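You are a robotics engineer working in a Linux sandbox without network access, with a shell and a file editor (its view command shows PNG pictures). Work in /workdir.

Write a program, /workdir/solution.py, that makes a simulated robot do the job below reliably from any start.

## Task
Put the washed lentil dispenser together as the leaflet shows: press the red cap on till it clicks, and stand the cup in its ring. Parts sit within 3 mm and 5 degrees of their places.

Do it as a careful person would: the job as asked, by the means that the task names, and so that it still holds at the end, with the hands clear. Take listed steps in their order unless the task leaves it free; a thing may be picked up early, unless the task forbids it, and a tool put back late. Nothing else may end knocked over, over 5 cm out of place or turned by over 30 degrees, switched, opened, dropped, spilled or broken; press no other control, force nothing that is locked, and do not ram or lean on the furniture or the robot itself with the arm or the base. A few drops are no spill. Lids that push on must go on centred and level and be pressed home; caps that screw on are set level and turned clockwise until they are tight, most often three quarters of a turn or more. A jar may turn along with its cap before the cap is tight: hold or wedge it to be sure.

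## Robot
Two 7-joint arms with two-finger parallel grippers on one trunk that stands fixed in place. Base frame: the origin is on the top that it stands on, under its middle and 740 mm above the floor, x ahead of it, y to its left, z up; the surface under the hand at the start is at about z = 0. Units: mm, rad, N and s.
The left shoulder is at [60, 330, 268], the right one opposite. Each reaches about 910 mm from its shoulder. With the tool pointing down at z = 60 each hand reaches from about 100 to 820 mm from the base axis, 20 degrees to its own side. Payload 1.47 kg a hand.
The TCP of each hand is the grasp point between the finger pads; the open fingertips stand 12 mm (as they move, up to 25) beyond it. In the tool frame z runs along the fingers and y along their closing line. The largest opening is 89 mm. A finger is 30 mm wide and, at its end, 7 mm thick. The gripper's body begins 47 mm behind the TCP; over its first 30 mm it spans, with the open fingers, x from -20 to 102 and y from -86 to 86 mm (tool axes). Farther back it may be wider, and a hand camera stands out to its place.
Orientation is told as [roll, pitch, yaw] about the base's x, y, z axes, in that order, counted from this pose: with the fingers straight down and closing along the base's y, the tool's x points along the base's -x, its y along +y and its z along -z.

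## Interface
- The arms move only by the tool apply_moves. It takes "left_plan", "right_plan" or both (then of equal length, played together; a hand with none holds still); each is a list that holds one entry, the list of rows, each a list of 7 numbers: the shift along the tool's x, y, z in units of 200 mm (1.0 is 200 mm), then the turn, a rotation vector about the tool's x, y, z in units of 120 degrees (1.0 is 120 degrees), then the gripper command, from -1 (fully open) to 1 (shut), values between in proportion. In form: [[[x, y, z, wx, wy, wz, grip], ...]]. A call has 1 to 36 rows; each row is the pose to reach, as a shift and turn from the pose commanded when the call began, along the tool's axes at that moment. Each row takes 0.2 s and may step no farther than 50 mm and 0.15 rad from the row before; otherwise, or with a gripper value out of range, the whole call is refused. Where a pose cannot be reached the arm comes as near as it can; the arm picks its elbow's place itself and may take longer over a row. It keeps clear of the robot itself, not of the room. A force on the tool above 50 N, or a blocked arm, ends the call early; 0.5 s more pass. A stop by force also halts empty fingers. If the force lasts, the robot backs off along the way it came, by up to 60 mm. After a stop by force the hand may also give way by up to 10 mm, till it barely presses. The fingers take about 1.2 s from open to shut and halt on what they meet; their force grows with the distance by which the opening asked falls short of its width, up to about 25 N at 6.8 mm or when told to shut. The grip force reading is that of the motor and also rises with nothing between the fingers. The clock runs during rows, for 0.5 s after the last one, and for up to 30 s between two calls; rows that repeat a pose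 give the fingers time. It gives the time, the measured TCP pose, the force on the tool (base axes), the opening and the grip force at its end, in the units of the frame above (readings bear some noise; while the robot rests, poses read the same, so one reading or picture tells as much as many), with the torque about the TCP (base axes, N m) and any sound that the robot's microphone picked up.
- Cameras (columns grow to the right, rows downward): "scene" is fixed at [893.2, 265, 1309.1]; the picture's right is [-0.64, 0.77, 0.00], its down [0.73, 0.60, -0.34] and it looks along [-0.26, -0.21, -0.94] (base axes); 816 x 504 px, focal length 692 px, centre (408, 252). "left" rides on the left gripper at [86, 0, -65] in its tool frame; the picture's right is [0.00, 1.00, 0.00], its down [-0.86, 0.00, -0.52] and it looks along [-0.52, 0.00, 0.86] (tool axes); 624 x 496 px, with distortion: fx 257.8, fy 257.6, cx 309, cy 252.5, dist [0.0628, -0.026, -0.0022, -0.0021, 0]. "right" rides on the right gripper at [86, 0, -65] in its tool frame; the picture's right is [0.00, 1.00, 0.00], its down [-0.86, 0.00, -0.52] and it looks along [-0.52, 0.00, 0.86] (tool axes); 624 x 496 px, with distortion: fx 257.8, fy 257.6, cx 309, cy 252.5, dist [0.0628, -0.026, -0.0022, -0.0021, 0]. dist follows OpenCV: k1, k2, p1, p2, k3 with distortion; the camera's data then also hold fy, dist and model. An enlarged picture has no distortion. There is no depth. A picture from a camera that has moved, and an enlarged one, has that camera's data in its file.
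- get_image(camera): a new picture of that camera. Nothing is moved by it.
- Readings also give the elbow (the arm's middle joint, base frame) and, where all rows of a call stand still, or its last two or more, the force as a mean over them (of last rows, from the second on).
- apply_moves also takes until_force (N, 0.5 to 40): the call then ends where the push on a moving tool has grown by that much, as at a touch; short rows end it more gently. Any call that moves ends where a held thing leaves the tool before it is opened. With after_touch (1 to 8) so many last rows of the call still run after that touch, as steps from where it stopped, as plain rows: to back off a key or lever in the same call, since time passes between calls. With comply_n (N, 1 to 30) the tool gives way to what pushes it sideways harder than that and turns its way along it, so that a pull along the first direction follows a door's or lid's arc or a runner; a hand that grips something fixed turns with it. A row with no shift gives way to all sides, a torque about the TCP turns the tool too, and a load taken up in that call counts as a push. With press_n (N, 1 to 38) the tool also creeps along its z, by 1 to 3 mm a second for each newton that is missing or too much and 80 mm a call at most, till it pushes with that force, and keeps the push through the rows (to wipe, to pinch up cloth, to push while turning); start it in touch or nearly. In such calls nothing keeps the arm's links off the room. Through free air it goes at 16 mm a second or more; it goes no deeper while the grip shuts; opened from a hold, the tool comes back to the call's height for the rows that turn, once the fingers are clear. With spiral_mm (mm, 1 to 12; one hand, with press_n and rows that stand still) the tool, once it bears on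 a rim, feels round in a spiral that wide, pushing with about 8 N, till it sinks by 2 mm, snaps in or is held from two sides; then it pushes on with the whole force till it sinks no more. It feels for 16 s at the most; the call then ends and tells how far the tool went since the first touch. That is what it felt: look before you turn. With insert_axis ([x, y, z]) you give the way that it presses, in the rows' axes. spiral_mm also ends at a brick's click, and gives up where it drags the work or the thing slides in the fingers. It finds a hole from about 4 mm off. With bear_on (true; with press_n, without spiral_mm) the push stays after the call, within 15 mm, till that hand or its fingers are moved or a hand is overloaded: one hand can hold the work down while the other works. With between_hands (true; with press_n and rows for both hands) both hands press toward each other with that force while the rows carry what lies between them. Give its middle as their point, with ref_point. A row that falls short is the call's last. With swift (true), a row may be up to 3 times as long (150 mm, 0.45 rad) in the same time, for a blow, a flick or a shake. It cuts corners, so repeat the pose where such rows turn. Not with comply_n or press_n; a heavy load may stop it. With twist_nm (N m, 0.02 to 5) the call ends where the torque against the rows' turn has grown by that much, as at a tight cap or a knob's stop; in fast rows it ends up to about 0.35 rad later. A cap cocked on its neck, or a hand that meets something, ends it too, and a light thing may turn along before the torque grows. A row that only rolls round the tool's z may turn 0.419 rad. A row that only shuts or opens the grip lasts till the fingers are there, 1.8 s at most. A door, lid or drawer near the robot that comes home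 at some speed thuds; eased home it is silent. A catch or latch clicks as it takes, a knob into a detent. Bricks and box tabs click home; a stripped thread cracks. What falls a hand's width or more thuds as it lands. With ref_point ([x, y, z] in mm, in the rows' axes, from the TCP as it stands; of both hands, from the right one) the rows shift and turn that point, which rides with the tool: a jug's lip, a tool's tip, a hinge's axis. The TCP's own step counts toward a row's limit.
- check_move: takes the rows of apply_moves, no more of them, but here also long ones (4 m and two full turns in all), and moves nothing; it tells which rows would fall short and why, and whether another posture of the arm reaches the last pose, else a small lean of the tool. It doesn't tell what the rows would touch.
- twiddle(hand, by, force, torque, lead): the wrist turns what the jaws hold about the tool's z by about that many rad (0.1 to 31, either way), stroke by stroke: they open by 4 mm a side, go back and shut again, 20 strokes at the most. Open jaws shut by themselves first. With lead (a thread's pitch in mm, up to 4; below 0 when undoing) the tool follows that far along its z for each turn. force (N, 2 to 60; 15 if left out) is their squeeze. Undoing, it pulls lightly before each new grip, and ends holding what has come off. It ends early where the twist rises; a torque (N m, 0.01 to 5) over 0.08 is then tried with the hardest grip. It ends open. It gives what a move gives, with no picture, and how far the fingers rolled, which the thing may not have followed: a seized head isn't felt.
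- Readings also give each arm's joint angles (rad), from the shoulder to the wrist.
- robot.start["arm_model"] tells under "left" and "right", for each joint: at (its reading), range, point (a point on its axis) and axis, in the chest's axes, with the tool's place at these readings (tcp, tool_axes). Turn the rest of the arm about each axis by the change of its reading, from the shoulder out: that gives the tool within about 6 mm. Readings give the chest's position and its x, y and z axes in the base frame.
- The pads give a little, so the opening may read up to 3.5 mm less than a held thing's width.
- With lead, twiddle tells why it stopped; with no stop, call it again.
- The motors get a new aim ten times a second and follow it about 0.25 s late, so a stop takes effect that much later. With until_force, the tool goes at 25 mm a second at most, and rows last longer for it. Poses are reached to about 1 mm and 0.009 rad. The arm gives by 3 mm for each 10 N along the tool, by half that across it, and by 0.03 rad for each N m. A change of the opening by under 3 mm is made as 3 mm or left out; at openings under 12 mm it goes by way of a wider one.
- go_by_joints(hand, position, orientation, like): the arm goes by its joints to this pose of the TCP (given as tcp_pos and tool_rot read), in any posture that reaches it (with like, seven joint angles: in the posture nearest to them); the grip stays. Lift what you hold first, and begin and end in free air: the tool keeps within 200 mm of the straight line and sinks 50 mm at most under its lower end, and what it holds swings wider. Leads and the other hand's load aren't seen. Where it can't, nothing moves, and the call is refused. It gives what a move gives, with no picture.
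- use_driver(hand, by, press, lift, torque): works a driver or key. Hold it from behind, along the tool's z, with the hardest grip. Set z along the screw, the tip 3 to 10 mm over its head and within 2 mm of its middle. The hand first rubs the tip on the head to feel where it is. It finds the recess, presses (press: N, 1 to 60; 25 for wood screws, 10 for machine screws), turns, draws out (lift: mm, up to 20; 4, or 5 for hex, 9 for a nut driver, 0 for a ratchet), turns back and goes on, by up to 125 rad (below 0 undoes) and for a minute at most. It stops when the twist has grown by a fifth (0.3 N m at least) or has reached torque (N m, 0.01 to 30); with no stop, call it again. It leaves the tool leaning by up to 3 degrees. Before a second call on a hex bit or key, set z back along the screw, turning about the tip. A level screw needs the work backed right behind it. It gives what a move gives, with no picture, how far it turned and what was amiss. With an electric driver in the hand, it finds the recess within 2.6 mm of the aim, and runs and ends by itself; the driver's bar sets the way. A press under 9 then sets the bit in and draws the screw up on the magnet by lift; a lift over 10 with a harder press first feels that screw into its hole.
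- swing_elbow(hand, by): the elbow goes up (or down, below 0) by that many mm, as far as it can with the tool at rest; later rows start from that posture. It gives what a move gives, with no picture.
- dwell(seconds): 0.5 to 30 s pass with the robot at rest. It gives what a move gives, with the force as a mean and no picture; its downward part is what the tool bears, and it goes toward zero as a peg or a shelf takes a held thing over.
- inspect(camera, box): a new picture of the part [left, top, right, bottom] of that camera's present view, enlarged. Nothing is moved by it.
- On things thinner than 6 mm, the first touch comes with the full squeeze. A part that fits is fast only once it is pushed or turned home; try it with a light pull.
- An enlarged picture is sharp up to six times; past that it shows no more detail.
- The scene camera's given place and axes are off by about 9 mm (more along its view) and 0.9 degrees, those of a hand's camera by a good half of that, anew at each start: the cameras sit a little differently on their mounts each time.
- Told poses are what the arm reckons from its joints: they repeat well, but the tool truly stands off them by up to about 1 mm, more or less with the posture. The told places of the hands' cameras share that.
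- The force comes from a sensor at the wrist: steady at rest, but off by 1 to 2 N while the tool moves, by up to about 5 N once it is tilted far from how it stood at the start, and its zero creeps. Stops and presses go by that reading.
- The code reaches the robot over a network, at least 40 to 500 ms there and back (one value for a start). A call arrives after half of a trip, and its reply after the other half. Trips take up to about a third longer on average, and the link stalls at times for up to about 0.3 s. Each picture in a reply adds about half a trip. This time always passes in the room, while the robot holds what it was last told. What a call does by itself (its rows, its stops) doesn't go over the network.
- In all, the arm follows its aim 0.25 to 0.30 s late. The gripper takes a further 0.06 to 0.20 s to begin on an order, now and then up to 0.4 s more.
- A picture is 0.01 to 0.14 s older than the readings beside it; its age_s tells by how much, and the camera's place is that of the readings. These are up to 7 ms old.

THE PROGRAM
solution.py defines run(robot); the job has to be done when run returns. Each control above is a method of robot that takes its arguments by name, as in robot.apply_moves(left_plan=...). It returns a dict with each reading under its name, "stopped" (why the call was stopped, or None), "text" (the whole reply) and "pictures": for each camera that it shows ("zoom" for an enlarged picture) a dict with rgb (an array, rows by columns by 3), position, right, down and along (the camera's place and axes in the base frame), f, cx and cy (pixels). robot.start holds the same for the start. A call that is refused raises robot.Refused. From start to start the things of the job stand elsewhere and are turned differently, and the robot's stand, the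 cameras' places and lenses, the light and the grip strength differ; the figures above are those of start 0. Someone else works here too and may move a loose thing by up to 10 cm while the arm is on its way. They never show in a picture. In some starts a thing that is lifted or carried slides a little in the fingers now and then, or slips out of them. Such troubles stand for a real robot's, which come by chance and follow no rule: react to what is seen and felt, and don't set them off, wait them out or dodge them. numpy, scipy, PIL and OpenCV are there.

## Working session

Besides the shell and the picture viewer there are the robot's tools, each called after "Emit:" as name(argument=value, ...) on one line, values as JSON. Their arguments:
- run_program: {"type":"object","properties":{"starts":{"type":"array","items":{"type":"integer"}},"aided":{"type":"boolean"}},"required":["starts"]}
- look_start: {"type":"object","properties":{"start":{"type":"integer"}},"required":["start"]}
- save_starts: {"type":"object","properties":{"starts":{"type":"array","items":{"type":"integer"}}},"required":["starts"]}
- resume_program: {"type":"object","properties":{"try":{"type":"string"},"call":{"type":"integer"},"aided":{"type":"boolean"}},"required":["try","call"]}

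Start 0 reads:
clock: 0.0
left_tcp_pos: [383.2, 260.5, 301.2]
left_tool_rot: [0.002, 0.0, 0.002]
left_wrist_force: [0.0, 0.0, 0.0]
left_torque: [0.0, 0.0, 0.0]
left_finger_gap: 88.8
left_gripper_force: 0.0
left_joint angles: [0.602, -0.536, -0.305, 2.302, -0.159, 1.358, -2.77]
left_elbow: [-19.0, 403.0, 544.8]
right_tcp_pos: [372.3, -122.4, 357.9]
right_tool_rot: [0.0, 0.0, 0.0]
right_wrist_force: [0.0, 0.0, 0.0]
right_torque: [0.0, 0.0, 0.0]
right_finger_gap: 88.8
right_gripper_force: 0.0
right_joint angles: [1.04, -0.375, -0.361, 2.014, -0.131, 1.482, -2.428]
right_elbow: [45.0, -392.0, 559.0]
chest position: [0.1, -0.0, 267.9]
chest axes: [[1.0, 0.0004, 0.0], [-0.0004, 1.0, 0.0], [0.0, 0.0, 1.0]]
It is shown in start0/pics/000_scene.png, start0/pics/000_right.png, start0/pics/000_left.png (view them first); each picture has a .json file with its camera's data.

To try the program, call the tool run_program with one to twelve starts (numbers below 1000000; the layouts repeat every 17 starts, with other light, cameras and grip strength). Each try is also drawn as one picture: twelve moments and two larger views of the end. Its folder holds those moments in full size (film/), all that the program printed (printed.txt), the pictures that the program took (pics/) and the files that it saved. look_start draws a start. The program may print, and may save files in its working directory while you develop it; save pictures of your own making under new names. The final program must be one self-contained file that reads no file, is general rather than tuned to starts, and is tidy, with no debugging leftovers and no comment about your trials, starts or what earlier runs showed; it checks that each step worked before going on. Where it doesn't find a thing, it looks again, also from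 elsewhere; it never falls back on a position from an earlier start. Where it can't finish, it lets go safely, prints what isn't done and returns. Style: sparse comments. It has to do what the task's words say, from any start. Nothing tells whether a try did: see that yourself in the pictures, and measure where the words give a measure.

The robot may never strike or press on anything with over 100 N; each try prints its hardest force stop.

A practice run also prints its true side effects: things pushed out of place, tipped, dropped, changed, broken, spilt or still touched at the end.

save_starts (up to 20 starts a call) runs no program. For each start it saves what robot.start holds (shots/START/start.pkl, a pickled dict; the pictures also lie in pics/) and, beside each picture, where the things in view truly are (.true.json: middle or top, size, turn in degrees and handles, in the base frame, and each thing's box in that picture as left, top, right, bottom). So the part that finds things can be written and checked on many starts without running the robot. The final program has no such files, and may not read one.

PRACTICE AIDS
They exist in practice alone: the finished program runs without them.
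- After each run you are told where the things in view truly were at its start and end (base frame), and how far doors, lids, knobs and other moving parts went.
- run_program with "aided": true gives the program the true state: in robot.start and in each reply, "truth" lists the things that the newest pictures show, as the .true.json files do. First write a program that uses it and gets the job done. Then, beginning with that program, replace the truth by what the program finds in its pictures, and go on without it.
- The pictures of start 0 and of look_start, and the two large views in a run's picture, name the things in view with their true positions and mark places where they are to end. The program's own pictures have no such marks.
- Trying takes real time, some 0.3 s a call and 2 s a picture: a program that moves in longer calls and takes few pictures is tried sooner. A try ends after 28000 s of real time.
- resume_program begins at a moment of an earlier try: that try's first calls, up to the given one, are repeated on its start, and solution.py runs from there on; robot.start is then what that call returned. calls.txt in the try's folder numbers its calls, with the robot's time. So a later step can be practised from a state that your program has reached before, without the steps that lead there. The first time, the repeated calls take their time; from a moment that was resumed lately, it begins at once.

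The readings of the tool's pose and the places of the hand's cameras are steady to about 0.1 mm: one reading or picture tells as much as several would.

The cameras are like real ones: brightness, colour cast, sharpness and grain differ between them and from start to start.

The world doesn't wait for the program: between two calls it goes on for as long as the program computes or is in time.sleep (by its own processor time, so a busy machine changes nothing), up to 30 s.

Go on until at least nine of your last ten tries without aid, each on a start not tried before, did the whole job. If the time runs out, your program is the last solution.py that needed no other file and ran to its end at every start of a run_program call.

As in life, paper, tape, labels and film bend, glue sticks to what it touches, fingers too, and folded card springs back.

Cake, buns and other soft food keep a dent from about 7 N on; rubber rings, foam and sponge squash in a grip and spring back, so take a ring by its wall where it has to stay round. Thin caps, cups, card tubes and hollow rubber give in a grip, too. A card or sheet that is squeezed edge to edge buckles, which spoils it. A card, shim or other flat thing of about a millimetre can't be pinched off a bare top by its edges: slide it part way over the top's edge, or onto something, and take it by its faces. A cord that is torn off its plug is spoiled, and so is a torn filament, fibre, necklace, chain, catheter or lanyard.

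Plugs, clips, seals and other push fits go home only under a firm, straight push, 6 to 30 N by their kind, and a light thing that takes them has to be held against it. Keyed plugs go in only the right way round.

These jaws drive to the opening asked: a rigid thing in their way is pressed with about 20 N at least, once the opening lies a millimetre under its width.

```bash
cd /workdir; ls -laR . | head -50; for f in start0/pics/*.json; do echo $f; cat $f; echo; done; nproc; python3 -V
```

```text
.:
total 16
drwxr-xr-x  4 agent agent 4096 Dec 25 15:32 .
drwxr-xr-x 22 root  root  4096 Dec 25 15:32 ..
drwxr-xr-x  2 agent agent 4096 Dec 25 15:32 pics
drwxr-xr-x  3 agent agent 4096 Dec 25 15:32 start0

./pics:
total 8
drwxr-xr-x 2 agent agent 4096 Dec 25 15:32 .
drwxr-xr-x 4 agent agent 4096 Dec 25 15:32 ..

./start0:
total 12
drwxr-xr-x 3 agent agent 4096 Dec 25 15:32 .
drwxr-xr-x 4 agent agent 4096 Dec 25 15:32 ..
drwxr-xr-x 2 agent agent 4096 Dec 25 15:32 pics

./start0/pics:
total 1520
drwxr-xr-x 2 agent agent   4096 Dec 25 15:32 .
drwxr-xr-x 3 agent agent   4096 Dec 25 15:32 ..
-rw-r--r-- 1 agent agent    269 Jan  1  1970 000_left.json
-rw-r--r-- 1 agent agent 384807 Jan  1  1970 000_left.png
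-rw-r--r-- 1 agent agent    269 Jan  1  1970 000_right.json
-rw-r--r-- 1 agent agent 473687 Jan  1  1970 000_right.png
-rw-r--r-- 1 agent agent    195 Jan  1  1970 000_scene.json
-rw-r--r-- 1 agent agent 673389 Jan  1  1970 000_scene.png
start0/pics/000_left.json
{"position": [296.9, 259.7, 366.1], "right": [-0.0009, 1.0, 0.0013], "down": [0.8559, 0.0001, 0.517], "along": [0.517, 0.0017, -0.8559], "f": 257.8, "cx": 309.0, "cy": 252.5, "fy": 257.6, "dist": [0.0628, -0.026, -0.0022, -0.0021, 0], "model": "radial", "age_s": 0.111}
start0/pics/000_right.json
{"position": [285.5, -122.6, 422.2], "right": [0.0001, 1.0, -0.0002], "down": [0.856, -0.0, 0.5169], "along": [0.5169, -0.0002, -0.856], "f": 257.8, "cx": 309.0, "cy": 252.5, "fy": 257.6, "dist": [0.0628, -0.026, -0.0022, -0.0021, 0], "model": "radial", "age_s": 0.123}
start0/pics/000_scene.json
{"position": [893.2, 265.0, 1309.1], "right": [-0.6355, 0.7721, 0.0], "down": [0.7274, 0.5987, -0.3355], "along": [-0.259, -0.2132, -0.9421], "f": 692.4, "cx": 408.0, "cy": 252.0, "age_s": 0.109}
2
Python 3.13.15
```

View /workdir/start0/pics/000_scene.png

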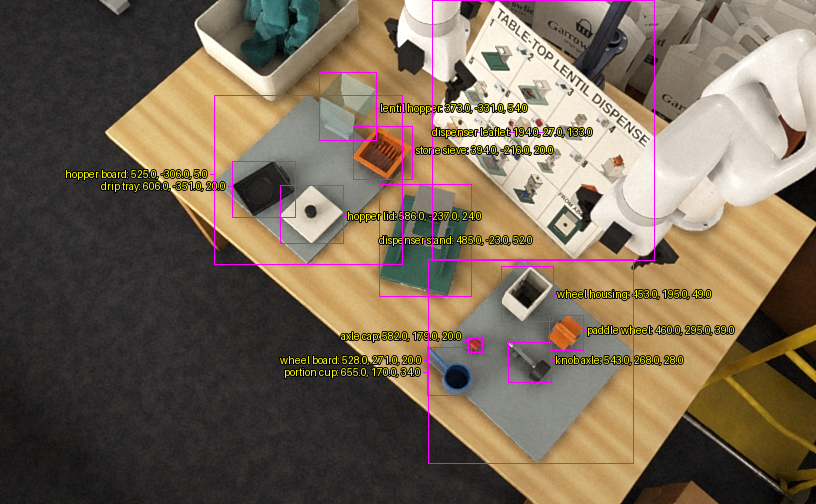

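View /workdir/start0/pics/000_right.png

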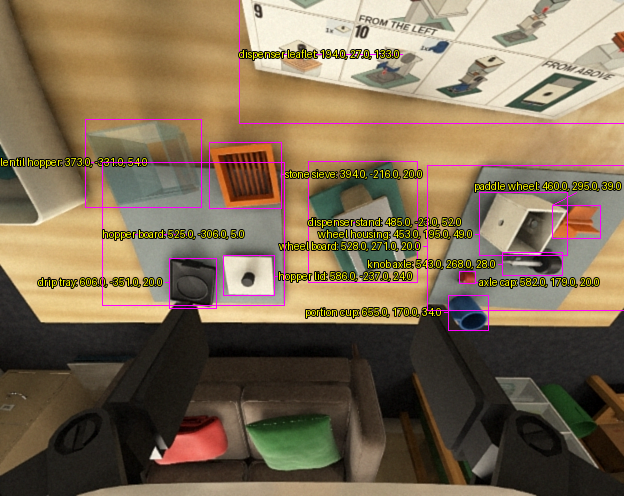

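View /workdir/start0/pics/000_left.png

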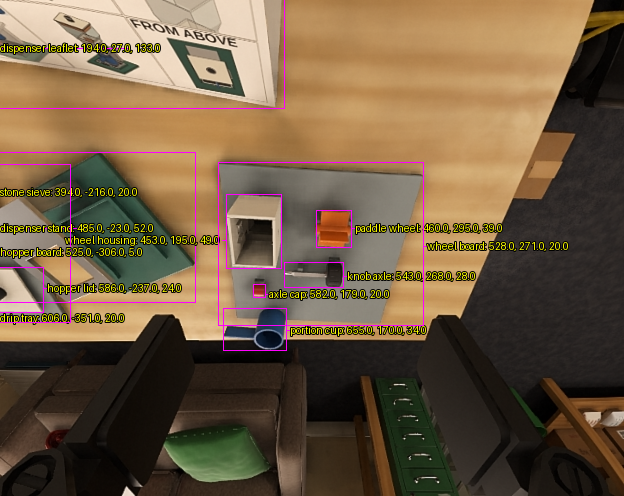

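Emit:
save_starts(starts=[0,1,2,3,4,5,6,7,8,9,10,11,12,13,14,15,16])

```text
shots/0: start.pkl, pics/000_scene.true.json, pics/000_right.true.json, pics/000_left.true.json
shots/1: start.pkl, pics/000_scene.true.json, pics/000_right.true.json, pics/000_left.true.json
shots/2: start.pkl, pics/000_scene.true.json, pics/000_right.true.json, pics/000_left.true.json
shots/3: start.pkl, pics/000_scene.true.json, pics/000_right.true.json, pics/000_left.true.json
shots/4: start.pkl, pics/000_scene.true.json, pics/000_right.true.json, pics/000_left.true.json
shots/5: start.pkl, pics/000_scene.true.json, pics/000_right.true.json, pics/000_left.true.json
shots/6: start.pkl, pics/000_scene.true.json, pics/000_right.true.json, pics/000_left.true.json
shots/7: start.pkl, pics/000_scene.true.json, pics/000_right.true.json, pics/000_left.true.json
shots/8: start.pkl, pics/000_scene.true.json, pics/000_right.true.json, pics/000_left.true.json
shots/9: start.pkl, pics/000_scene.true.json, pics/000_right.true.json, pics/000_left.true.json
shots/10: start.pkl, pics/000_scene.true.json, pics/000_right.true.json, pics/000_left.true.json
shots/11: start.pkl, pics/000_scene.true.json, pics/000_right.true.json, pics/000_left.true.json
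shots/12: start.pkl, pics/000_scene.true.json, pics/000_right.true.json, pics/000_left.true.json
shots/13: start.pkl, pics/000_scene.true.json, pics/000_right.true.json, pics/000_left.true.json
shots/14: start.pkl, pics/000_scene.true.json, pics/000_right.true.json, pics/000_left.true.json
shots/15: start.pkl, pics/000_scene.true.json, pics/000_right.true.json, pics/000_left.true.json
shots/16: start.pkl, pics/000_scene.true.json, pics/000_right.true.json, pics/000_left.true.json
```

```bash
cd /workdir; ls -R shots | head -40; cat shots/0/pics/*scene*.true.json; python3 -c "
import pickle
s=pickle.load(open('shots/0/start.pkl','rb'))
for k,v in s.items():
    if k!='pictures': print(k, repr(v))
for k,v in s['pictures'].items(): print(k,{a:b for a,b in v.items() if a!='rgb'})
"; pip list 2>/dev/null; free -g
```

```text
shots:
0
1
10
11
12
13
14
15
16
2
3
4
5
6
7
8
9

shots/0:
pics
start.pkl

shots/0/pics:
000_left.json
000_left.png
000_left.true.json
000_right.json
000_right.png
000_right.true.json
000_scene.json
000_scene.png
000_scene.true.json

shots/1:
pics
start.pkl

shots/1/pics:
000_left.json
{"time_s": 0.0, "things": [{"name": "dispenser stand", "centre": [485.0, -23.0, 52.0], "size": [140.0, 185.0, 103.0], "yaw": 115.0, "tilt": 0, "foot_top_z": [0.0, 103.0], "box": [379, 184, 471, 296]}, {"name": "drip tray", "centre": [606.0, -351.0, 20.0], "size": [82.0, 104.0, 22.0], "yaw": -104.0, "tilt": 0, "foot_top_z": [9.0, 31.0], "box": [232, 161, 295, 217]}, {"name": "wheel housing", "centre": [453.0, 195.0, 49.0], "size": [54.0, 70.0, 80.0], "yaw": 87.0, "tilt": 0, "foot_top_z": [9.0, 89.0], "box": [501, 266, 553, 321]}, {"name": "paddle wheel", "centre": [460.0, 295.0, 39.0], "size": [56.0, 56.0, 46.0], "yaw": -3.0, "tilt": 90, "foot_top_z": [8.0, 71.0], "box": [549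, 315, 583, 350]}, {"name": "knob axle", "centre": [543.0, 268.0, 28.0], "size": [38.0, 38.0, 88.0], "yaw": 88.0, "tilt": 90, "foot_top_z": [9.0, 47.0], "box": [508, 342, 551, 382]}, {"name": "lentil hopper", "centre": [373.0, -331.0, 54.0], "size": [84.0, 84.0, 92.0], "yaw": -80.0, "tilt": 11, "foot_top_z": [-1.0, 108.0], "box": [319, 72, 376, 140]}, {"name": "stone sieve", "centre": [394.0, -216.0, 20.0], "size": [88.0, 88.0, 21.0], "yaw": -84.0, "tilt": 0, "foot_top_z": [9.0, 30.0], "box": [353, 126, 412, 179]}, {"name": "hopper lid", "centre": [586.0, -237.0, 24.0], "size": [90.0, 90.0, 30.0], "yaw": 89.0, "tilt": 0, "foot_top_z": [9.0, 39.0], "box": [280, 185, 343, 243]}, {"name": "portion cup", "centre": [655.0, 170.0, 34.0], "size": [50.0, 100.0, 50.0], "yaw": -6.0, "tilt": 0, "foot_top_z": [9.0, 59.0], "box": [427, 347, 471, 395]}, {"name": "axle cap", "centre": [582.0, 179.0, 20.0], "size": [22.0, 22.0, 18.0], "yaw": 178.0, "tilt": 90, "foot_top_z": [8.0, 32.0], "box": [468, 338, 482, 352]}, {"name": "wheel board", "centre": [528.0, 271.0, 20.0], "size": [270.0, 280.0, 40.0], "yaw": 87.0, "tilt": 0, "foot_top_z": [0.0, 40.0], "box": [428, 259, 633, 463]}, {"name": "dispenser leaflet", "centre": [194.0, 27.0, 133.0], "size": [420.0, 193.0, 265.0], "yaw": 82.0, "tilt": 0, "foot_top_z": [0.0, 265.0], "box": [432, 0, 654, 260]}, {"name": "hopper board", "centre": [525.0, -306.0, 5.0], "size": [270.0, 280.0, 9.0], "yaw": 89.0, "tilt": 0, "foot_top_z": [0.0, 9.0], "box": [214, 95, 402, 264]}]}stopped None
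text 'clock: 0.0\nleft_tcp_pos: [383.2, 260.5, 301.2]\nleft_tool_rot: [0.002, 0.0, 0.002]\nleft_wrist_force: [0.0, 0.0, 0.0]\nleft_torque: [0.0, 0.0, 0.0]\nleft_finger_gap: 88.8\nleft_gripper_force: 0.0\nleft_joint angles: [0.602, -0.536, -0.305, 2.302, -0.159, 1.358, -2.77]\nleft_elbow: [-19.0, 403.0, 544.8]\nright_tcp_pos: [372.3, -122.4, 357.9]\nright_tool_rot: [0.0, 0.0, 0.0]\nright_wrist_force: [0.0, 0.0, 0.0]\nright_torque: [0.0, 0.0, 0.0]\nright_finger_gap: 88.8\nright_gripper_force: 0.0\nright_joint angles: [1.04, -0.375, -0.361, 2.014, -0.131, 1.482, -2.428]\nright_elbow: [45.0, -392.0, 559.0]\nchest position: [0.1, -0.0, 267.9]\nchest axes: [[1.0, 0.0004, 0.0], [-0.0004, 1.0, 0.0], [0.0, 0.0, 1.0]]'
clock 0.0
left_tcp_pos [383.2, 260.5, 301.2]
left_tool_rot [0.002, 0.0, 0.002]
left_wrist_force [0.0, 0.0, 0.0]
left_torque [0.0, 0.0, 0.0]
left_finger_gap 88.8
left_gripper_force 0.0
left_joint angles [0.602, -0.536, -0.305, 2.302, -0.159, 1.358, -2.77]
left_elbow [-19.0, 403.0, 544.8]
right_tcp_pos [372.3, -122.4, 357.9]
right_tool_rot [0.0, 0.0, 0.0]
right_wrist_force [0.0, 0.0, 0.0]
right_torque [0.0, 0.0, 0.0]
right_finger_gap 88.8
right_gripper_force 0.0
right_joint angles [1.04, -0.375, -0.361, 2.014, -0.131, 1.482, -2.428]
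right_elbow [45.0, -392.0, 559.0]
chest position [0.1, -0.0, 267.9]
chest axes [[1.0, 0.0004, 0.0], [-0.0004, 1.0, 0.0], [0.0, 0.0, 1.0]]
arm_model {'left': {'at': [0.60179, -0.53669, -0.30543, 2.30174, -0.15935, 1.35874, -2.76984], 'range': [[-3.05433, 3.05433], [-2.02458, 2.05949], [-3.05433, 3.05433], [-0.05236, 3.15905], [-3.05433, 3.05433], [-1.65806, 3.10669], [-3.05433, 3.05433]], 'point': [[60.0, 330.0, 0.0], [60.0, 330.0, 0.0], [-63.5, 414.8, 251.8], [-19.1, 403.5, 277.4], [312.4, 287.7, 280.1], [312.4, 287.7, 280.1], [383.3, 260.3, 183.1]], 'axis': [[0.0, 0.0, -1.0], [0.5661, 0.8244, 0.0], [0.4215, -0.2894, -0.8594], [0.3269, 0.9325, -0.1537], [-0.9112, 0.3541, 0.2107], [0.3626, 0.932, 0.0015], [-0.0004, -0.0015, 1.0]], 'slides': [False, False, False, False, False, False, False], 'tcp': [383.4, 260.5, 33.3], 'tool_axes': [[-1.0, -0.0008, -0.0004], [-0.0008, 1.0, 0.0014], [0.0004, 0.0015, -1.0]]}, 'right': {'at': [1.03969, -0.37472, -0.36111, 2.01324, -0.13055, 1.48144, -2.4281], 'range': [[-3.05433, 3.05433], [-2.02458, 2.05949], [-3.05433, 3.05433], [-0.05236, 3.15905], [-3.05433, 3.05433], [-1.65806, 3.10669], [-3.05433, 3.05433]], 'point': [[60.0, -330.0, 0.0], [60.0, -330.0, 0.0], [5.7, -422.5, 272.7], [44.8, -392.5, 290.7], [314.6, -172.4, 336.7], [314.6, -172.4, 336.7], [372.1, -122.6, 239.7]], 'axis': [[0.0, 0.0, 1.0], [-0.8623, 0.5065, 0.0], [-0.1854, -0.3156, 0.9306], [-0.6401, 0.7573, 0.1293], [0.7532, 0.6518, -0.0891], [-0.6544, 0.7562, -0.0003], [0.0004, -0.0001, -1.0]], 'slides': [False, False, False, False, False, False, False], 'tcp': [372.1, -122.6, 89.9], 'tool_axes': [[-1.0, 0.0001, -0.0004], [0.0001, 1.0, -0.0001], [0.0004, -0.0001, -1.0]]}}
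scene {'position': array([ 893.2,  265. , 1309.1]), 'right': array([-0.6355,  0.7721,  0.    ]), 'down': array([ 0.7274,  0.5987, -0.3355]), 'along': array([-0.259 , -0.2132, -0.9421]), 'f': 692.4, 'cx': 408.0, 'cy': 252.0, 'age_s': 0.109}
right {'position': array([ 285.5, -122.6,  422.2]), 'right': array([ 1.e-04,  1.e+00, -2.e-04]), 'down': array([ 0.856 , -0.    ,  0.5169]), 'along': array([ 5.169e-01, -2.000e-04, -8.560e-01]), 'f': 257.8, 'cx': 309.0, 'cy': 252.5, 'fy': 257.6, 'dist': array([ 0.0628, -0.026 , -0.0022, -0.0021,  0.    ]), 'model': 'radial', 'age_s': 0.123}
left {'position': array([296.9, 259.7, 366.1]), 'right': array([-9.0e-04,  1.0e+00,  1.3e-03]), 'down': array([8.559e-01, 1.000e-04, 5.170e-01]), 'along': array([ 0.517 ,  0.0017, -0.8559]), 'f': 257.8, 'cx': 309.0, 'cy': 252.5, 'fy': 257.6, 'dist': array([ 0.0628, -0.026 , -0.0022, -0.0021,  0.    ]), 'model': 'radial', 'age_s': 0.111}
               total        used        free      shared  buff/cache   available
Mem:               3           0           3           0           0           3
Swap:              0           0           0
```

```bash
cd /workdir; mkdir -p dev view; cat > dev/mont.py <<'E'
import sys
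from PIL import Image, ImageDraw
def mont(files,out,cols=2,scale=1.0):
    ims=[Image.open(f).convert('RGB') for f in files]
    w=int(max(i.width for i in ims)*scale);h=int(max(i.height for i in ims)*scale)
    rows=(len(ims)+cols-1)//cols
    M=Image.new('RGB',(w*cols,h*rows))
    for k,i in enumerate(ims):
        i=i.resize((int(i.width*scale),int(i.height*scale)),Image.LANCZOS)
        ImageDraw.Draw(i).text((3,3),files[k][-40:],fill=(255,255,0))
        M.paste(i,((k%cols)*w,(k//cols)*h))
    M.save(out)
if __name__=='__main__':
    mont(sys.argv[4:],sys.argv[1],int(sys.argv[2]),float(sys.argv[3]))
E
python3 dev/mont.py view/m.png 2 1 shots/{1,2,3,4,5,6}/pics/000_scene.png
python3 - <<'E'
import json
for s in range(17):
    T={}
    for c in ['scene','left','right']:
        for t in json.load(open(f'shots/{s}/pics/000_{c}.true.json'))['things']: T[t['name']]=t
    print('start',s)
    for n in sorted(T):
        t=T[n]; print('   %-18s'%n,t['centre'],t['size'],t['yaw'],t['tilt'],t['foot_top_z'],{k:v for k,v in t.items() if k not in('name','centre','size','yaw','tilt','foot_top_z','box')} or '')
    if s>=5: break
E
```

```text
start 0
   axle cap           [582.0, 179.0, 20.0] [22.0, 22.0, 18.0] 178.0 90 [8.0, 32.0] 
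   dispenser leaflet  [194.0, 27.0, 133.0] [420.0, 193.0, 265.0] 82.0 0 [0.0, 265.0] 
   dispenser stand    [485.0, -23.0, 52.0] [140.0, 185.0, 103.0] 115.0 0 [0.0, 103.0] 
   drip tray          [606.0, -351.0, 20.0] [82.0, 104.0, 22.0] -104.0 0 [9.0, 31.0] 
   hopper board       [525.0, -306.0, 5.0] [270.0, 280.0, 9.0] 89.0 0 [0.0, 9.0] 
   hopper lid         [586.0, -237.0, 24.0] [90.0, 90.0, 30.0] 89.0 0 [9.0, 39.0] 
   knob axle          [543.0, 268.0, 28.0] [38.0, 38.0, 88.0] 88.0 90 [9.0, 47.0] 
   lentil hopper      [373.0, -331.0, 54.0] [84.0, 84.0, 92.0] -80.0 11 [-1.0, 108.0] 
   paddle wheel       [460.0, 295.0, 39.0] [56.0, 56.0, 46.0] -3.0 90 [8.0, 71.0] 
   portion cup        [655.0, 170.0, 34.0] [50.0, 100.0, 50.0] -6.0 0 [9.0, 59.0] 
   stone sieve        [394.0, -216.0, 20.0] [88.0, 88.0, 21.0] -84.0 0 [9.0, 30.0] 
   wheel board        [528.0, 271.0, 20.0] [270.0, 280.0, 40.0] 87.0 0 [0.0, 40.0] 
   wheel housing      [453.0, 195.0, 49.0] [54.0, 70.0, 80.0] 87.0 0 [9.0, 89.0] 
start 1
   axle cap           [584.0, 231.0, 20.0] [22.0, 22.0, 18.0] -179.0 90 [8.0, 32.0] 
   dispenser leaflet  [209.0, 18.0, 133.0] [420.0, 193.0, 265.0] 85.0 0 [0.0, 265.0] 
   dispenser stand    [453.0, 51.0, 52.0] [140.0, 185.0, 103.0] -31.0 0 [0.0, 103.0] 
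   drip tray          [607.0, -340.0, 20.0] [82.0, 104.0, 22.0] 40.0 0 [9.0, 31.0] 
   hopper board       [504.0, -231.0, 5.0] [270.0, 280.0, 9.0] 97.0 0 [0.0, 9.0] 
   hopper lid         [647.0, 83.0, 15.0] [90.0, 90.0, 30.0] -140.0 0 [0.0, 30.0] 
   knob axle          [540.0, 318.0, 28.0] [38.0, 38.0, 88.0] 93.0 90 [9.0, 47.0] 
   lentil hopper      [388.0, -339.0, 55.0] [84.0, 84.0, 92.0] 18.0 0 [9.0, 101.0] 
   paddle wheel       [456.0, 340.0, 39.0] [56.0, 56.0, 46.0] 0.0 90 [8.0, 71.0] 
   portion cup        [491.0, 500.0, 25.0] [50.0, 100.0, 50.0] -15.0 0 [0.0, 50.0] 
   stone sieve        [631.0, -114.0, 20.0] [88.0, 88.0, 21.0] 101.0 0 [9.0, 30.0] 
   wheel board        [525.0, 320.0, 20.0] [270.0, 280.0, 40.0] 90.0 0 [0.0, 40.0] 
   wheel housing      [455.0, 240.0, 49.0] [54.0, 70.0, 80.0] 90.0 0 [9.0, 89.0] 
start 2
   axle cap           [577.0, 132.0, 20.0] [22.0, 22.0, 18.0] -179.0 90 [8.0, 32.0] 
   dispenser leaflet  [165.0, -40.0, 133.0] [420.0, 193.0, 265.0] 92.0 0 [0.0, 265.0] 
   dispenser stand    [451.0, -66.0, 52.0] [140.0, 185.0, 103.0] 48.0 0 [0.0, 103.0] 
   drip tray          [657.0, -510.0, 19.0] [82.0, 104.0, 22.0] 161.0 9 [0.0, 39.0] 
   hopper board       [513.0, -378.0, 5.0] [270.0, 280.0, 9.0] 90.0 0 [0.0, 9.0] 
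   hopper lid         [642.0, -28.0, 15.0] [90.0, 90.0, 30.0] 96.0 0 [0.0, 30.0] 
   knob axle          [533.0, 219.0, 28.0] [38.0, 38.0, 88.0] 92.0 90 [9.0, 47.0] 
   lentil hopper      [353.0, -447.0, 53.0] [84.0, 84.0, 92.0] -134.0 8 [-1.0, 107.0] 
   paddle wheel       [449.0, 242.0, 39.0] [56.0, 56.0, 46.0] 0.0 90 [8.0, 71.0] 
   portion cup        [651.0, 208.0, 34.0] [50.0, 100.0, 50.0] 133.0 0 [9.0, 59.0] 
   stone sieve        [385.0, -313.0, 20.0] [88.0, 88.0, 21.0] 101.0 0 [9.0, 30.0] 
   wheel board        [518.0, 221.0, 20.0] [270.0, 280.0, 40.0] 90.0 0 [0.0, 40.0] 
   wheel housing      [448.0, 142.0, 49.0] [54.0, 70.0, 80.0] 90.0 0 [9.0, 89.0] 
start 3
   axle cap           [585.0, 118.0, 20.0] [22.0, 22.0, 18.0] 178.0 90 [8.0, 32.0] 
   dispenser leaflet  [195.0, -35.0, 133.0] [420.0, 193.0, 265.0] 87.0 0 [0.0, 265.0] 
   dispenser stand    [515.0, -96.0, 52.0] [140.0, 185.0, 103.0] -180.0 0 [0.0, 103.0] 
   drip tray          [607.0, -402.0, 20.0] [82.0, 104.0, 22.0] -43.0 0 [9.0, 31.0] 
   hopper lid         [673.0, -218.0, 24.0] [90.0, 90.0, 30.0] -102.0 0 [9.0, 39.0] 
   knob axle          [544.0, 206.0, 28.0] [38.0, 38.0, 88.0] 90.0 90 [9.0, 47.0] 
   lentil hopper      [421.0, -444.0, 55.0] [84.0, 84.0, 92.0] 167.0 0 [9.0, 101.0] 
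   paddle wheel       [460.0, 231.0, 39.0] [56.0, 56.0, 46.0] -2.0 90 [8.0, 71.0] 
   portion cup        [479.0, 386.0, 17.0] [50.0, 100.0, 50.0] -167.0 91 [-21.0, 56.0] 
   stone sieve        [402.0, -280.0, 20.0] [88.0, 88.0, 21.0] -157.0 0 [9.0, 30.0] 
   wheel board        [529.0, 209.0, 20.0] [270.0, 280.0, 40.0] 88.0 0 [0.0, 40.0] 
   wheel housing      [456.0, 132.0, 49.0] [54.0, 70.0, 80.0] 88.0 0 [9.0, 89.0] 
start 4
   axle cap           [592.0, 138.0, 20.0] [22.0, 22.0, 18.0] 180.0 90 [8.0, 32.0] 
   dispenser leaflet  [208.0, -33.0, 133.0] [420.0, 193.0, 265.0] 93.0 0 [0.0, 265.0] 
   dispenser stand    [548.0, -44.0, 52.0] [140.0, 185.0, 103.0] 66.0 0 [0.0, 103.0] 
   drip tray          [555.0, -513.0, 19.0] [82.0, 104.0, 22.0] -46.0 8 [0.0, 39.0] 
   hopper board       [549.0, -373.0, 5.0] [270.0, 280.0, 9.0] 90.0 0 [0.0, 9.0] 
   hopper lid         [663.0, -252.0, 24.0] [90.0, 90.0, 30.0] -87.0 0 [9.0, 39.0] 
   knob axle          [549.0, 225.0, 28.0] [38.0, 38.0, 88.0] 92.0 90 [9.0, 47.0] 
   lentil hopper      [392.0, -452.0, 53.0] [84.0, 84.0, 92.0] -76.0 10 [-1.0, 107.0] 
   paddle wheel       [465.0, 249.0, 39.0] [56.0, 56.0, 46.0] -1.0 90 [8.0, 71.0] 
   portion cup        [522.0, 352.0, 34.0] [50.0, 100.0, 50.0] -109.0 0 [9.0, 59.0] 
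   stone sieve        [428.0, -299.0, 20.0] [88.0, 88.0, 21.0] -144.0 0 [9.0, 30.0] 
   wheel board        [534.0, 228.0, 20.0] [270.0, 280.0, 40.0] 89.0 0 [0.0, 40.0] 
   wheel housing      [463.0, 149.0, 49.0] [54.0, 70.0, 80.0] 89.0 0 [9.0, 89.0] 
start 5
   axle cap           [578.0, 177.0, 20.0] [22.0, 22.0, 18.0] -177.0 90 [8.0, 32.0] 
   dispenser leaflet  [183.0, -12.0, 133.0] [420.0, 193.0, 265.0] 92.0 0 [0.0, 265.0] 
   dispenser stand    [482.0, 11.0, 52.0] [140.0, 185.0, 103.0] 87.0 0 [0.0, 103.0] 
   drip tray          [652.0, -218.0, 20.0] [82.0, 104.0, 22.0] 18.0 0 [9.0, 31.0] 
   hopper board       [528.0, -284.0, 5.0] [270.0, 280.0, 9.0] 92.0 0 [0.0, 9.0] 
   hopper lid         [654.0, -73.0, 15.0] [90.0, 90.0, 30.0] -3.0 0 [0.0, 30.0] 
   knob axle          [530.0, 262.0, 28.0] [38.0, 38.0, 88.0] 95.0 90 [9.0, 47.0] 
   lentil hopper      [373.0, -375.0, 53.0] [84.0, 84.0, 92.0] 132.0 8 [-1.0, 107.0] 
   paddle wheel       [445.0, 282.0, 39.0] [56.0, 56.0, 46.0] 2.0 90 [8.0, 71.0] 
   portion cup        [456.0, 344.0, 34.0] [50.0, 100.0, 50.0] 90.0 0 [9.0, 59.0] 
   stone sieve        [401.0, -143.0, 18.0] [88.0, 88.0, 21.0] 149.0 9 [-2.0, 38.0] 
   wheel board        [515.0, 264.0, 20.0] [270.0, 280.0, 40.0] 92.0 0 [0.0, 40.0] 
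   wheel housing      [448.0, 182.0, 49.0] [54.0, 70.0, 80.0] 92.0 0 [9.0, 89.0] 
```

View /workdir/view/m.png

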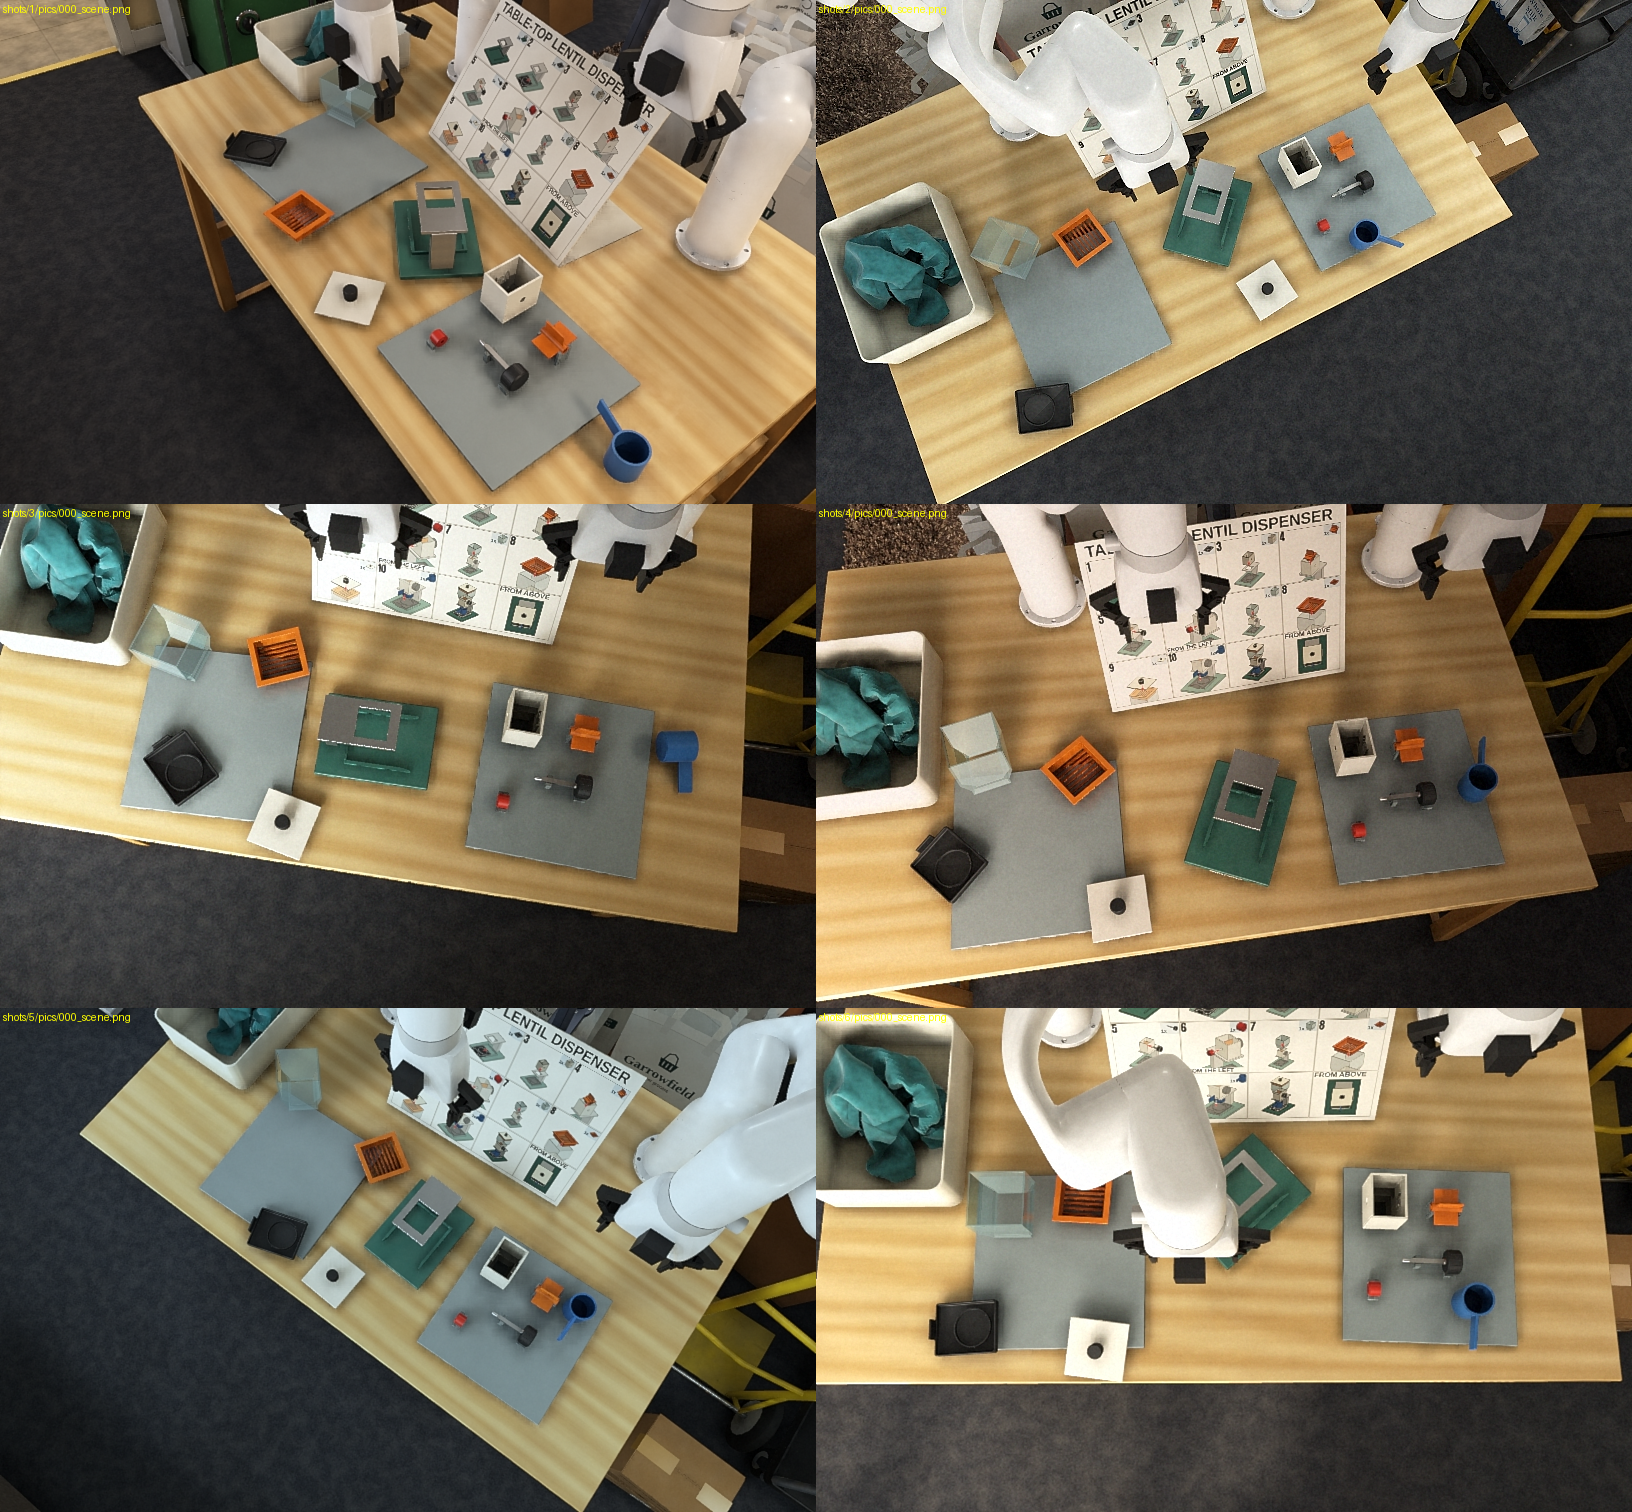

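```bash
cd /workdir; python3 dev/mont.py view/m.png 2 1 shots/{7,8,9,10,11,12}/pics/000_scene.png;  python3 dev/mont.py view/m2.png 2 1 shots/{13,14,15,16}/pics/000_scene.png
python3 - <<'E'
import json
A={}
for s in range(17):
    T={}
    for c in ['scene','left','right']:
        for t in json.load(open(f'shots/{s}/pics/000_{c}.true.json'))['things']: T[t['name']]=t
    A[s]=T
for n in sorted(A[0]):
    print(n,A[0][n]['size'])
    for s in range(17):
        t=A[s].get(n)
        if t: print('  ',s,[int(v) for v in t['centre']],int(t['yaw']),t['tilt'] or '',end=';')
    print()
E
cat > solution.py <<'E'
import numpy as np
from PIL import Image
def run(robot):
    for k,b in enumerate([(420,0,545,77),(420,50,545,127),(420,100,545,177),(500,30,625,107),(500,80,625,157),(560,60,685,137),(560,120,685,197),(500,140,625,217),(500,190,625,267),(425,0,690,270)]):
        r=robot.inspect(camera='scene',box=list(b))
        print({a:b for a,b in r.items() if a!='pictures'} if k==0 else '', r['pictures']['zoom']['rgb'].shape,{a:b for a,b in r['pictures']['zoom'].items() if a!='rgb'})
E
```

```text
axle cap [22.0, 22.0, 18.0]
   0 [582, 179, 20] 178 90;   1 [584, 231, 20] -179 90;   2 [577, 132, 20] -179 90;   3 [585, 118, 20] 178 90;   4 [592, 138, 20] 180 90;   5 [578, 177, 20] -177 90;   6 [538, 169, 20] 179 90;   7 [574, 123, 20] -179 90;   8 [595, 247, 20] -171 90;   9 [581, 139, 20] -177 90;   10 [584, 231, 20] -179 90;   11 [582, 134, 20] 178 90;   12 [579, 179, 20] -180 90;   13 [591, 229, 20] -177 90;   14 [576, 245, 20] -177 90;   15 [584, 231, 20] -179 90;   16 [584, 231, 20] -179 90;
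dispenser leaflet [420.0, 193.0, 265.0]
   0 [194, 27, 133] 82 ;   1 [209, 18, 133] 85 ;   2 [165, -40, 133] 92 ;   3 [195, -35, 133] 87 ;   4 [208, -33, 133] 93 ;   5 [183, -12, 133] 92 ;   6 [162, -26, 133] 91 ;   7 [203, -44, 133] 90 ;   8 [185, -27, 133] 93 ;   9 [193, -38, 133] 93 ;   10 [194, -13, 133] 90 ;   11 [182, -42, 133] 84 ;   12 [185, -50, 133] 95 ;   13 [205, -23, 133] 88 ;   14 [195, 34, 133] 86 ;   15 [199, 21, 133] 103 ;   16 [192, -26, 133] 87 ;
dispenser stand [140.0, 185.0, 103.0]
   0 [485, -23, 52] 115 ;   1 [453, 51, 52] -31 ;   2 [451, -66, 52] 48 ;   3 [515, -96, 52] -180 ;   4 [548, -44, 52] 66 ;   5 [482, 11, 52] 87 ;   6 [392, -36, 52] -138 ;   7 [512, -74, 52] -143 ;   8 [542, 36, 52] 42 ;   9 [464, -79, 52] 97 ;   10 [471, 48, 52] 19 ;   11 [461, -77, 52] -144 ;   12 [529, -8, 52] 57 ;   13 [439, 47, 52] -160 ;   14 [498, 34, 52] 60 ;   15 [449, 52, 52] -8 ;   16 [464, 12, 52] -158 ;
drip tray [82.0, 104.0, 22.0]
   0 [606, -351, 20] -104 ;   1 [607, -340, 20] 40 ;   2 [657, -510, 19] 161 9;   3 [607, -402, 20] -43 ;   4 [555, -513, 19] -46 8;   5 [652, -218, 20] 18 ;   6 [596, -463, 19] 3 9;   7 [579, -462, 20] -94 ;   8 [626, -438, 17] 48 6;   9 [631, -357, 20] 19 ;   10 [653, -345, 20] -162 ;   11 [606, -497, 20] 46 8;   12 [637, -395, 20] -58 ;   13 [628, -20, 11] -118 ;   14 [655, -331, 20] 4 ;   15 [639, -372, 20] -21 ;   16 [555, -421, 19] -174 8;
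hopper board [270.0, 280.0, 9.0]
   0 [525, -306, 5] 89 ;   1 [504, -231, 5] 97 ;   2 [513, -378, 5] 90 ;   4 [549, -373, 5] 90 ;   5 [528, -284, 5] 92 ;   6 [488, -322, 5] 91 ;   7 [543, -366, 5] 89 ;   8 [525, -263, 5] 86 ;   9 [539, -348, 5] 103 ;   10 [532, -260, 5] 93 ;   11 [525, -360, 5] 90 ;   12 [508, -308, 5] 86 ;   13 [525, -260, 5] 90 ;   14 [525, -260, 5] 90 ;   15 [553, -269, 5] 91 ;   16 [521, -274, 5] 90 ;
hopper lid [90.0, 90.0, 30.0]
   0 [586, -237, 24] 89 ;   1 [647, 83, 15] -140 ;   2 [642, -28, 15] 96 ;   3 [673, -218, 24] -102 ;   4 [663, -252, 24] -87 ;   5 [654, -73, 15] -3 ;   6 [631, -258, 24] 83 14;   7 [619, -335, 24] 100 ;   8 [648, -284, 24] 144 ;   9 [652, -188, 23] 103 15;   10 [637, -25, 15] 167 ;   11 [661, -136, 15] -55 ;   12 [566, -204, 24] -50 ;   13 [602, -292, 24] -68 ;   14 [619, -164, 24] -32 ;   15 [634, -146, 24] -140 ;   16 [639, -160, 24] 76 ;
knob axle [38.0, 38.0, 88.0]
   0 [543, 268, 28] 88 90;   1 [540, 318, 28] 93 90;   2 [533, 219, 28] 92 90;   3 [544, 206, 28] 90 90;   4 [549, 225, 28] 92 90;   5 [530, 262, 28] 95 90;   6 [497, 258, 28] 90 90;   7 [529, 209, 28] 92 90;   8 [538, 326, 28] 101 90;   9 [533, 224, 28] 95 90;   10 [540, 318, 28] 92 90;   11 [542, 222, 28] 88 90;   12 [535, 266, 28] 93 90;   13 [543, 314, 28] 93 90;   14 [529, 330, 28] 95 90;   15 [540, 318, 28] 93 90;   16 [540, 318, 28] 94 90;
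lentil hopper [84.0, 84.0, 92.0]
   0 [373, -331, 54] -80 11;   1 [388, -339, 55] 18 ;   2 [353, -447, 53] -134 8;   3 [421, -444, 55] 167 ;   4 [392, -452, 53] -76 10;   5 [373, -375, 53] 132 8;   6 [414, -398, 55] 91 ;   7 [445, -417, 55] 7 ;   8 [369, -361, 52] 18 12;   9 [596, -508, 51] 75 7;   10 [368, -327, 52] 24 8;   11 [367, -323, 53] 19 10;   12 [452, -410, 55] -19 ;   13 [468, -362, 55] 11 ;   14 [521, -325, 55] 172 ;   15 [451, -327, 55] -23 ;   16 [438, -316, 55] -16 ;
paddle wheel [56.0, 56.0, 46.0]
   0 [460, 295, 39] -3 90;   1 [456, 340, 39] 0 90;   2 [449, 242, 39] 0 90;   3 [460, 231, 39] -2 90;   4 [465, 249, 39] -1 90;   5 [445, 282, 39] 2 90;   6 [413, 283, 39] -2 90;   7 [445, 230, 39] 1 90;   8 [452, 336, 39] 8 90;   9 [448, 242, 39] 2 90;   10 [456, 340, 39] 0 90;   11 [459, 248, 39] -3 90;   12 [451, 289, 39] 0 90;   13 [457, 332, 39] 3 90;   14 [444, 350, 39] 2 90;   15 [456, 340, 39] 0 90;   16 [456, 340, 39] 0 90;
portion cup [50.0, 100.0, 50.0]
   0 [655, 170, 34] -6 ;   1 [491, 500, 25] -15 ;   2 [651, 208, 34] 133 ;   3 [479, 386, 17] -167 91;   4 [522, 352, 34] -109 ;   5 [456, 344, 34] 90 ;   6 [585, 312, 34] 83 ;   7 [669, 366, 22] 168 35;   8 [698, 301, 25] -53 ;   9 [658, 9, 25] -2 ;   10 [663, 139, 24] 7 13;   11 [666, 308, 36] -125 16;   12 [544, 463, 25] 83 ;   13 [650, 347, 34] -114 ;   14 [689, 196, 25] -14 ;   15 [635, 77, 25] 107 ;   16 [438, 444, 34] -113 ;
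stone sieve [88.0, 88.0, 21.0]
   0 [394, -216, 20] -84 ;   1 [631, -114, 20] 101 ;   2 [385, -313, 20] 101 ;   3 [402, -280, 20] -157 ;   4 [428, -299, 20] -144 ;   5 [401, -143, 18] 149 9;   6 [389, -285, 20] -3 ;   7 [402, -270, 19] -46 10;   8 [428, -210, 20] 50 ;   9 [464, -356, 20] 119 ;   10 [569, -185, 20] 163 ;   11 [651, -326, 20] 57 ;   12 [395, -239, 20] -138 ;   13 [403, -214, 20] 91 ;   14 [377, -177, 18] 62 9;   15 [398, -146, 17] -88 11;   16 [446, -205, 20] 90 ;
wheel board [270.0, 280.0, 40.0]
   0 [528, 271, 20] 87 ;   1 [525, 320, 20] 90 ;   2 [518, 221, 20] 90 ;   3 [529, 209, 20] 88 ;   4 [534, 228, 20] 89 ;   5 [515, 264, 20] 92 ;   6 [482, 260, 20] 88 ;   7 [514, 211, 20] 91 ;   8 [523, 326, 20] 98 ;   9 [518, 225, 20] 92 ;   10 [525, 320, 20] 90 ;   11 [527, 225, 20] 87 ;   12 [520, 268, 20] 90 ;   13 [528, 315, 20] 93 ;   14 [514, 332, 20] 92 ;   15 [525, 320, 20] 90 ;   16 [525, 320, 20] 90 ;
wheel housing [54.0, 70.0, 80.0]
   0 [453, 195, 49] 87 ;   1 [455, 240, 49] 90 ;   2 [448, 142, 49] 90 ;   3 [456, 132, 49] 88 ;   4 [463, 149, 49] 89 ;   5 [448, 182, 49] 92 ;   6 [409, 183, 49] 88 ;   7 [445, 130, 49] 91 ;   8 [466, 237, 49] 98 ;   9 [464, 138, 49] 6 ;   10 [455, 240, 49] 90 ;   11 [449, 167, 49] -145 ;   12 [450, 189, 49] 90 ;   13 [462, 232, 49] 93 ;   14 [446, 250, 49] 92 ;   15 [455, 240, 49] 90 ;   16 [455, 240, 49] 90 ;
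```

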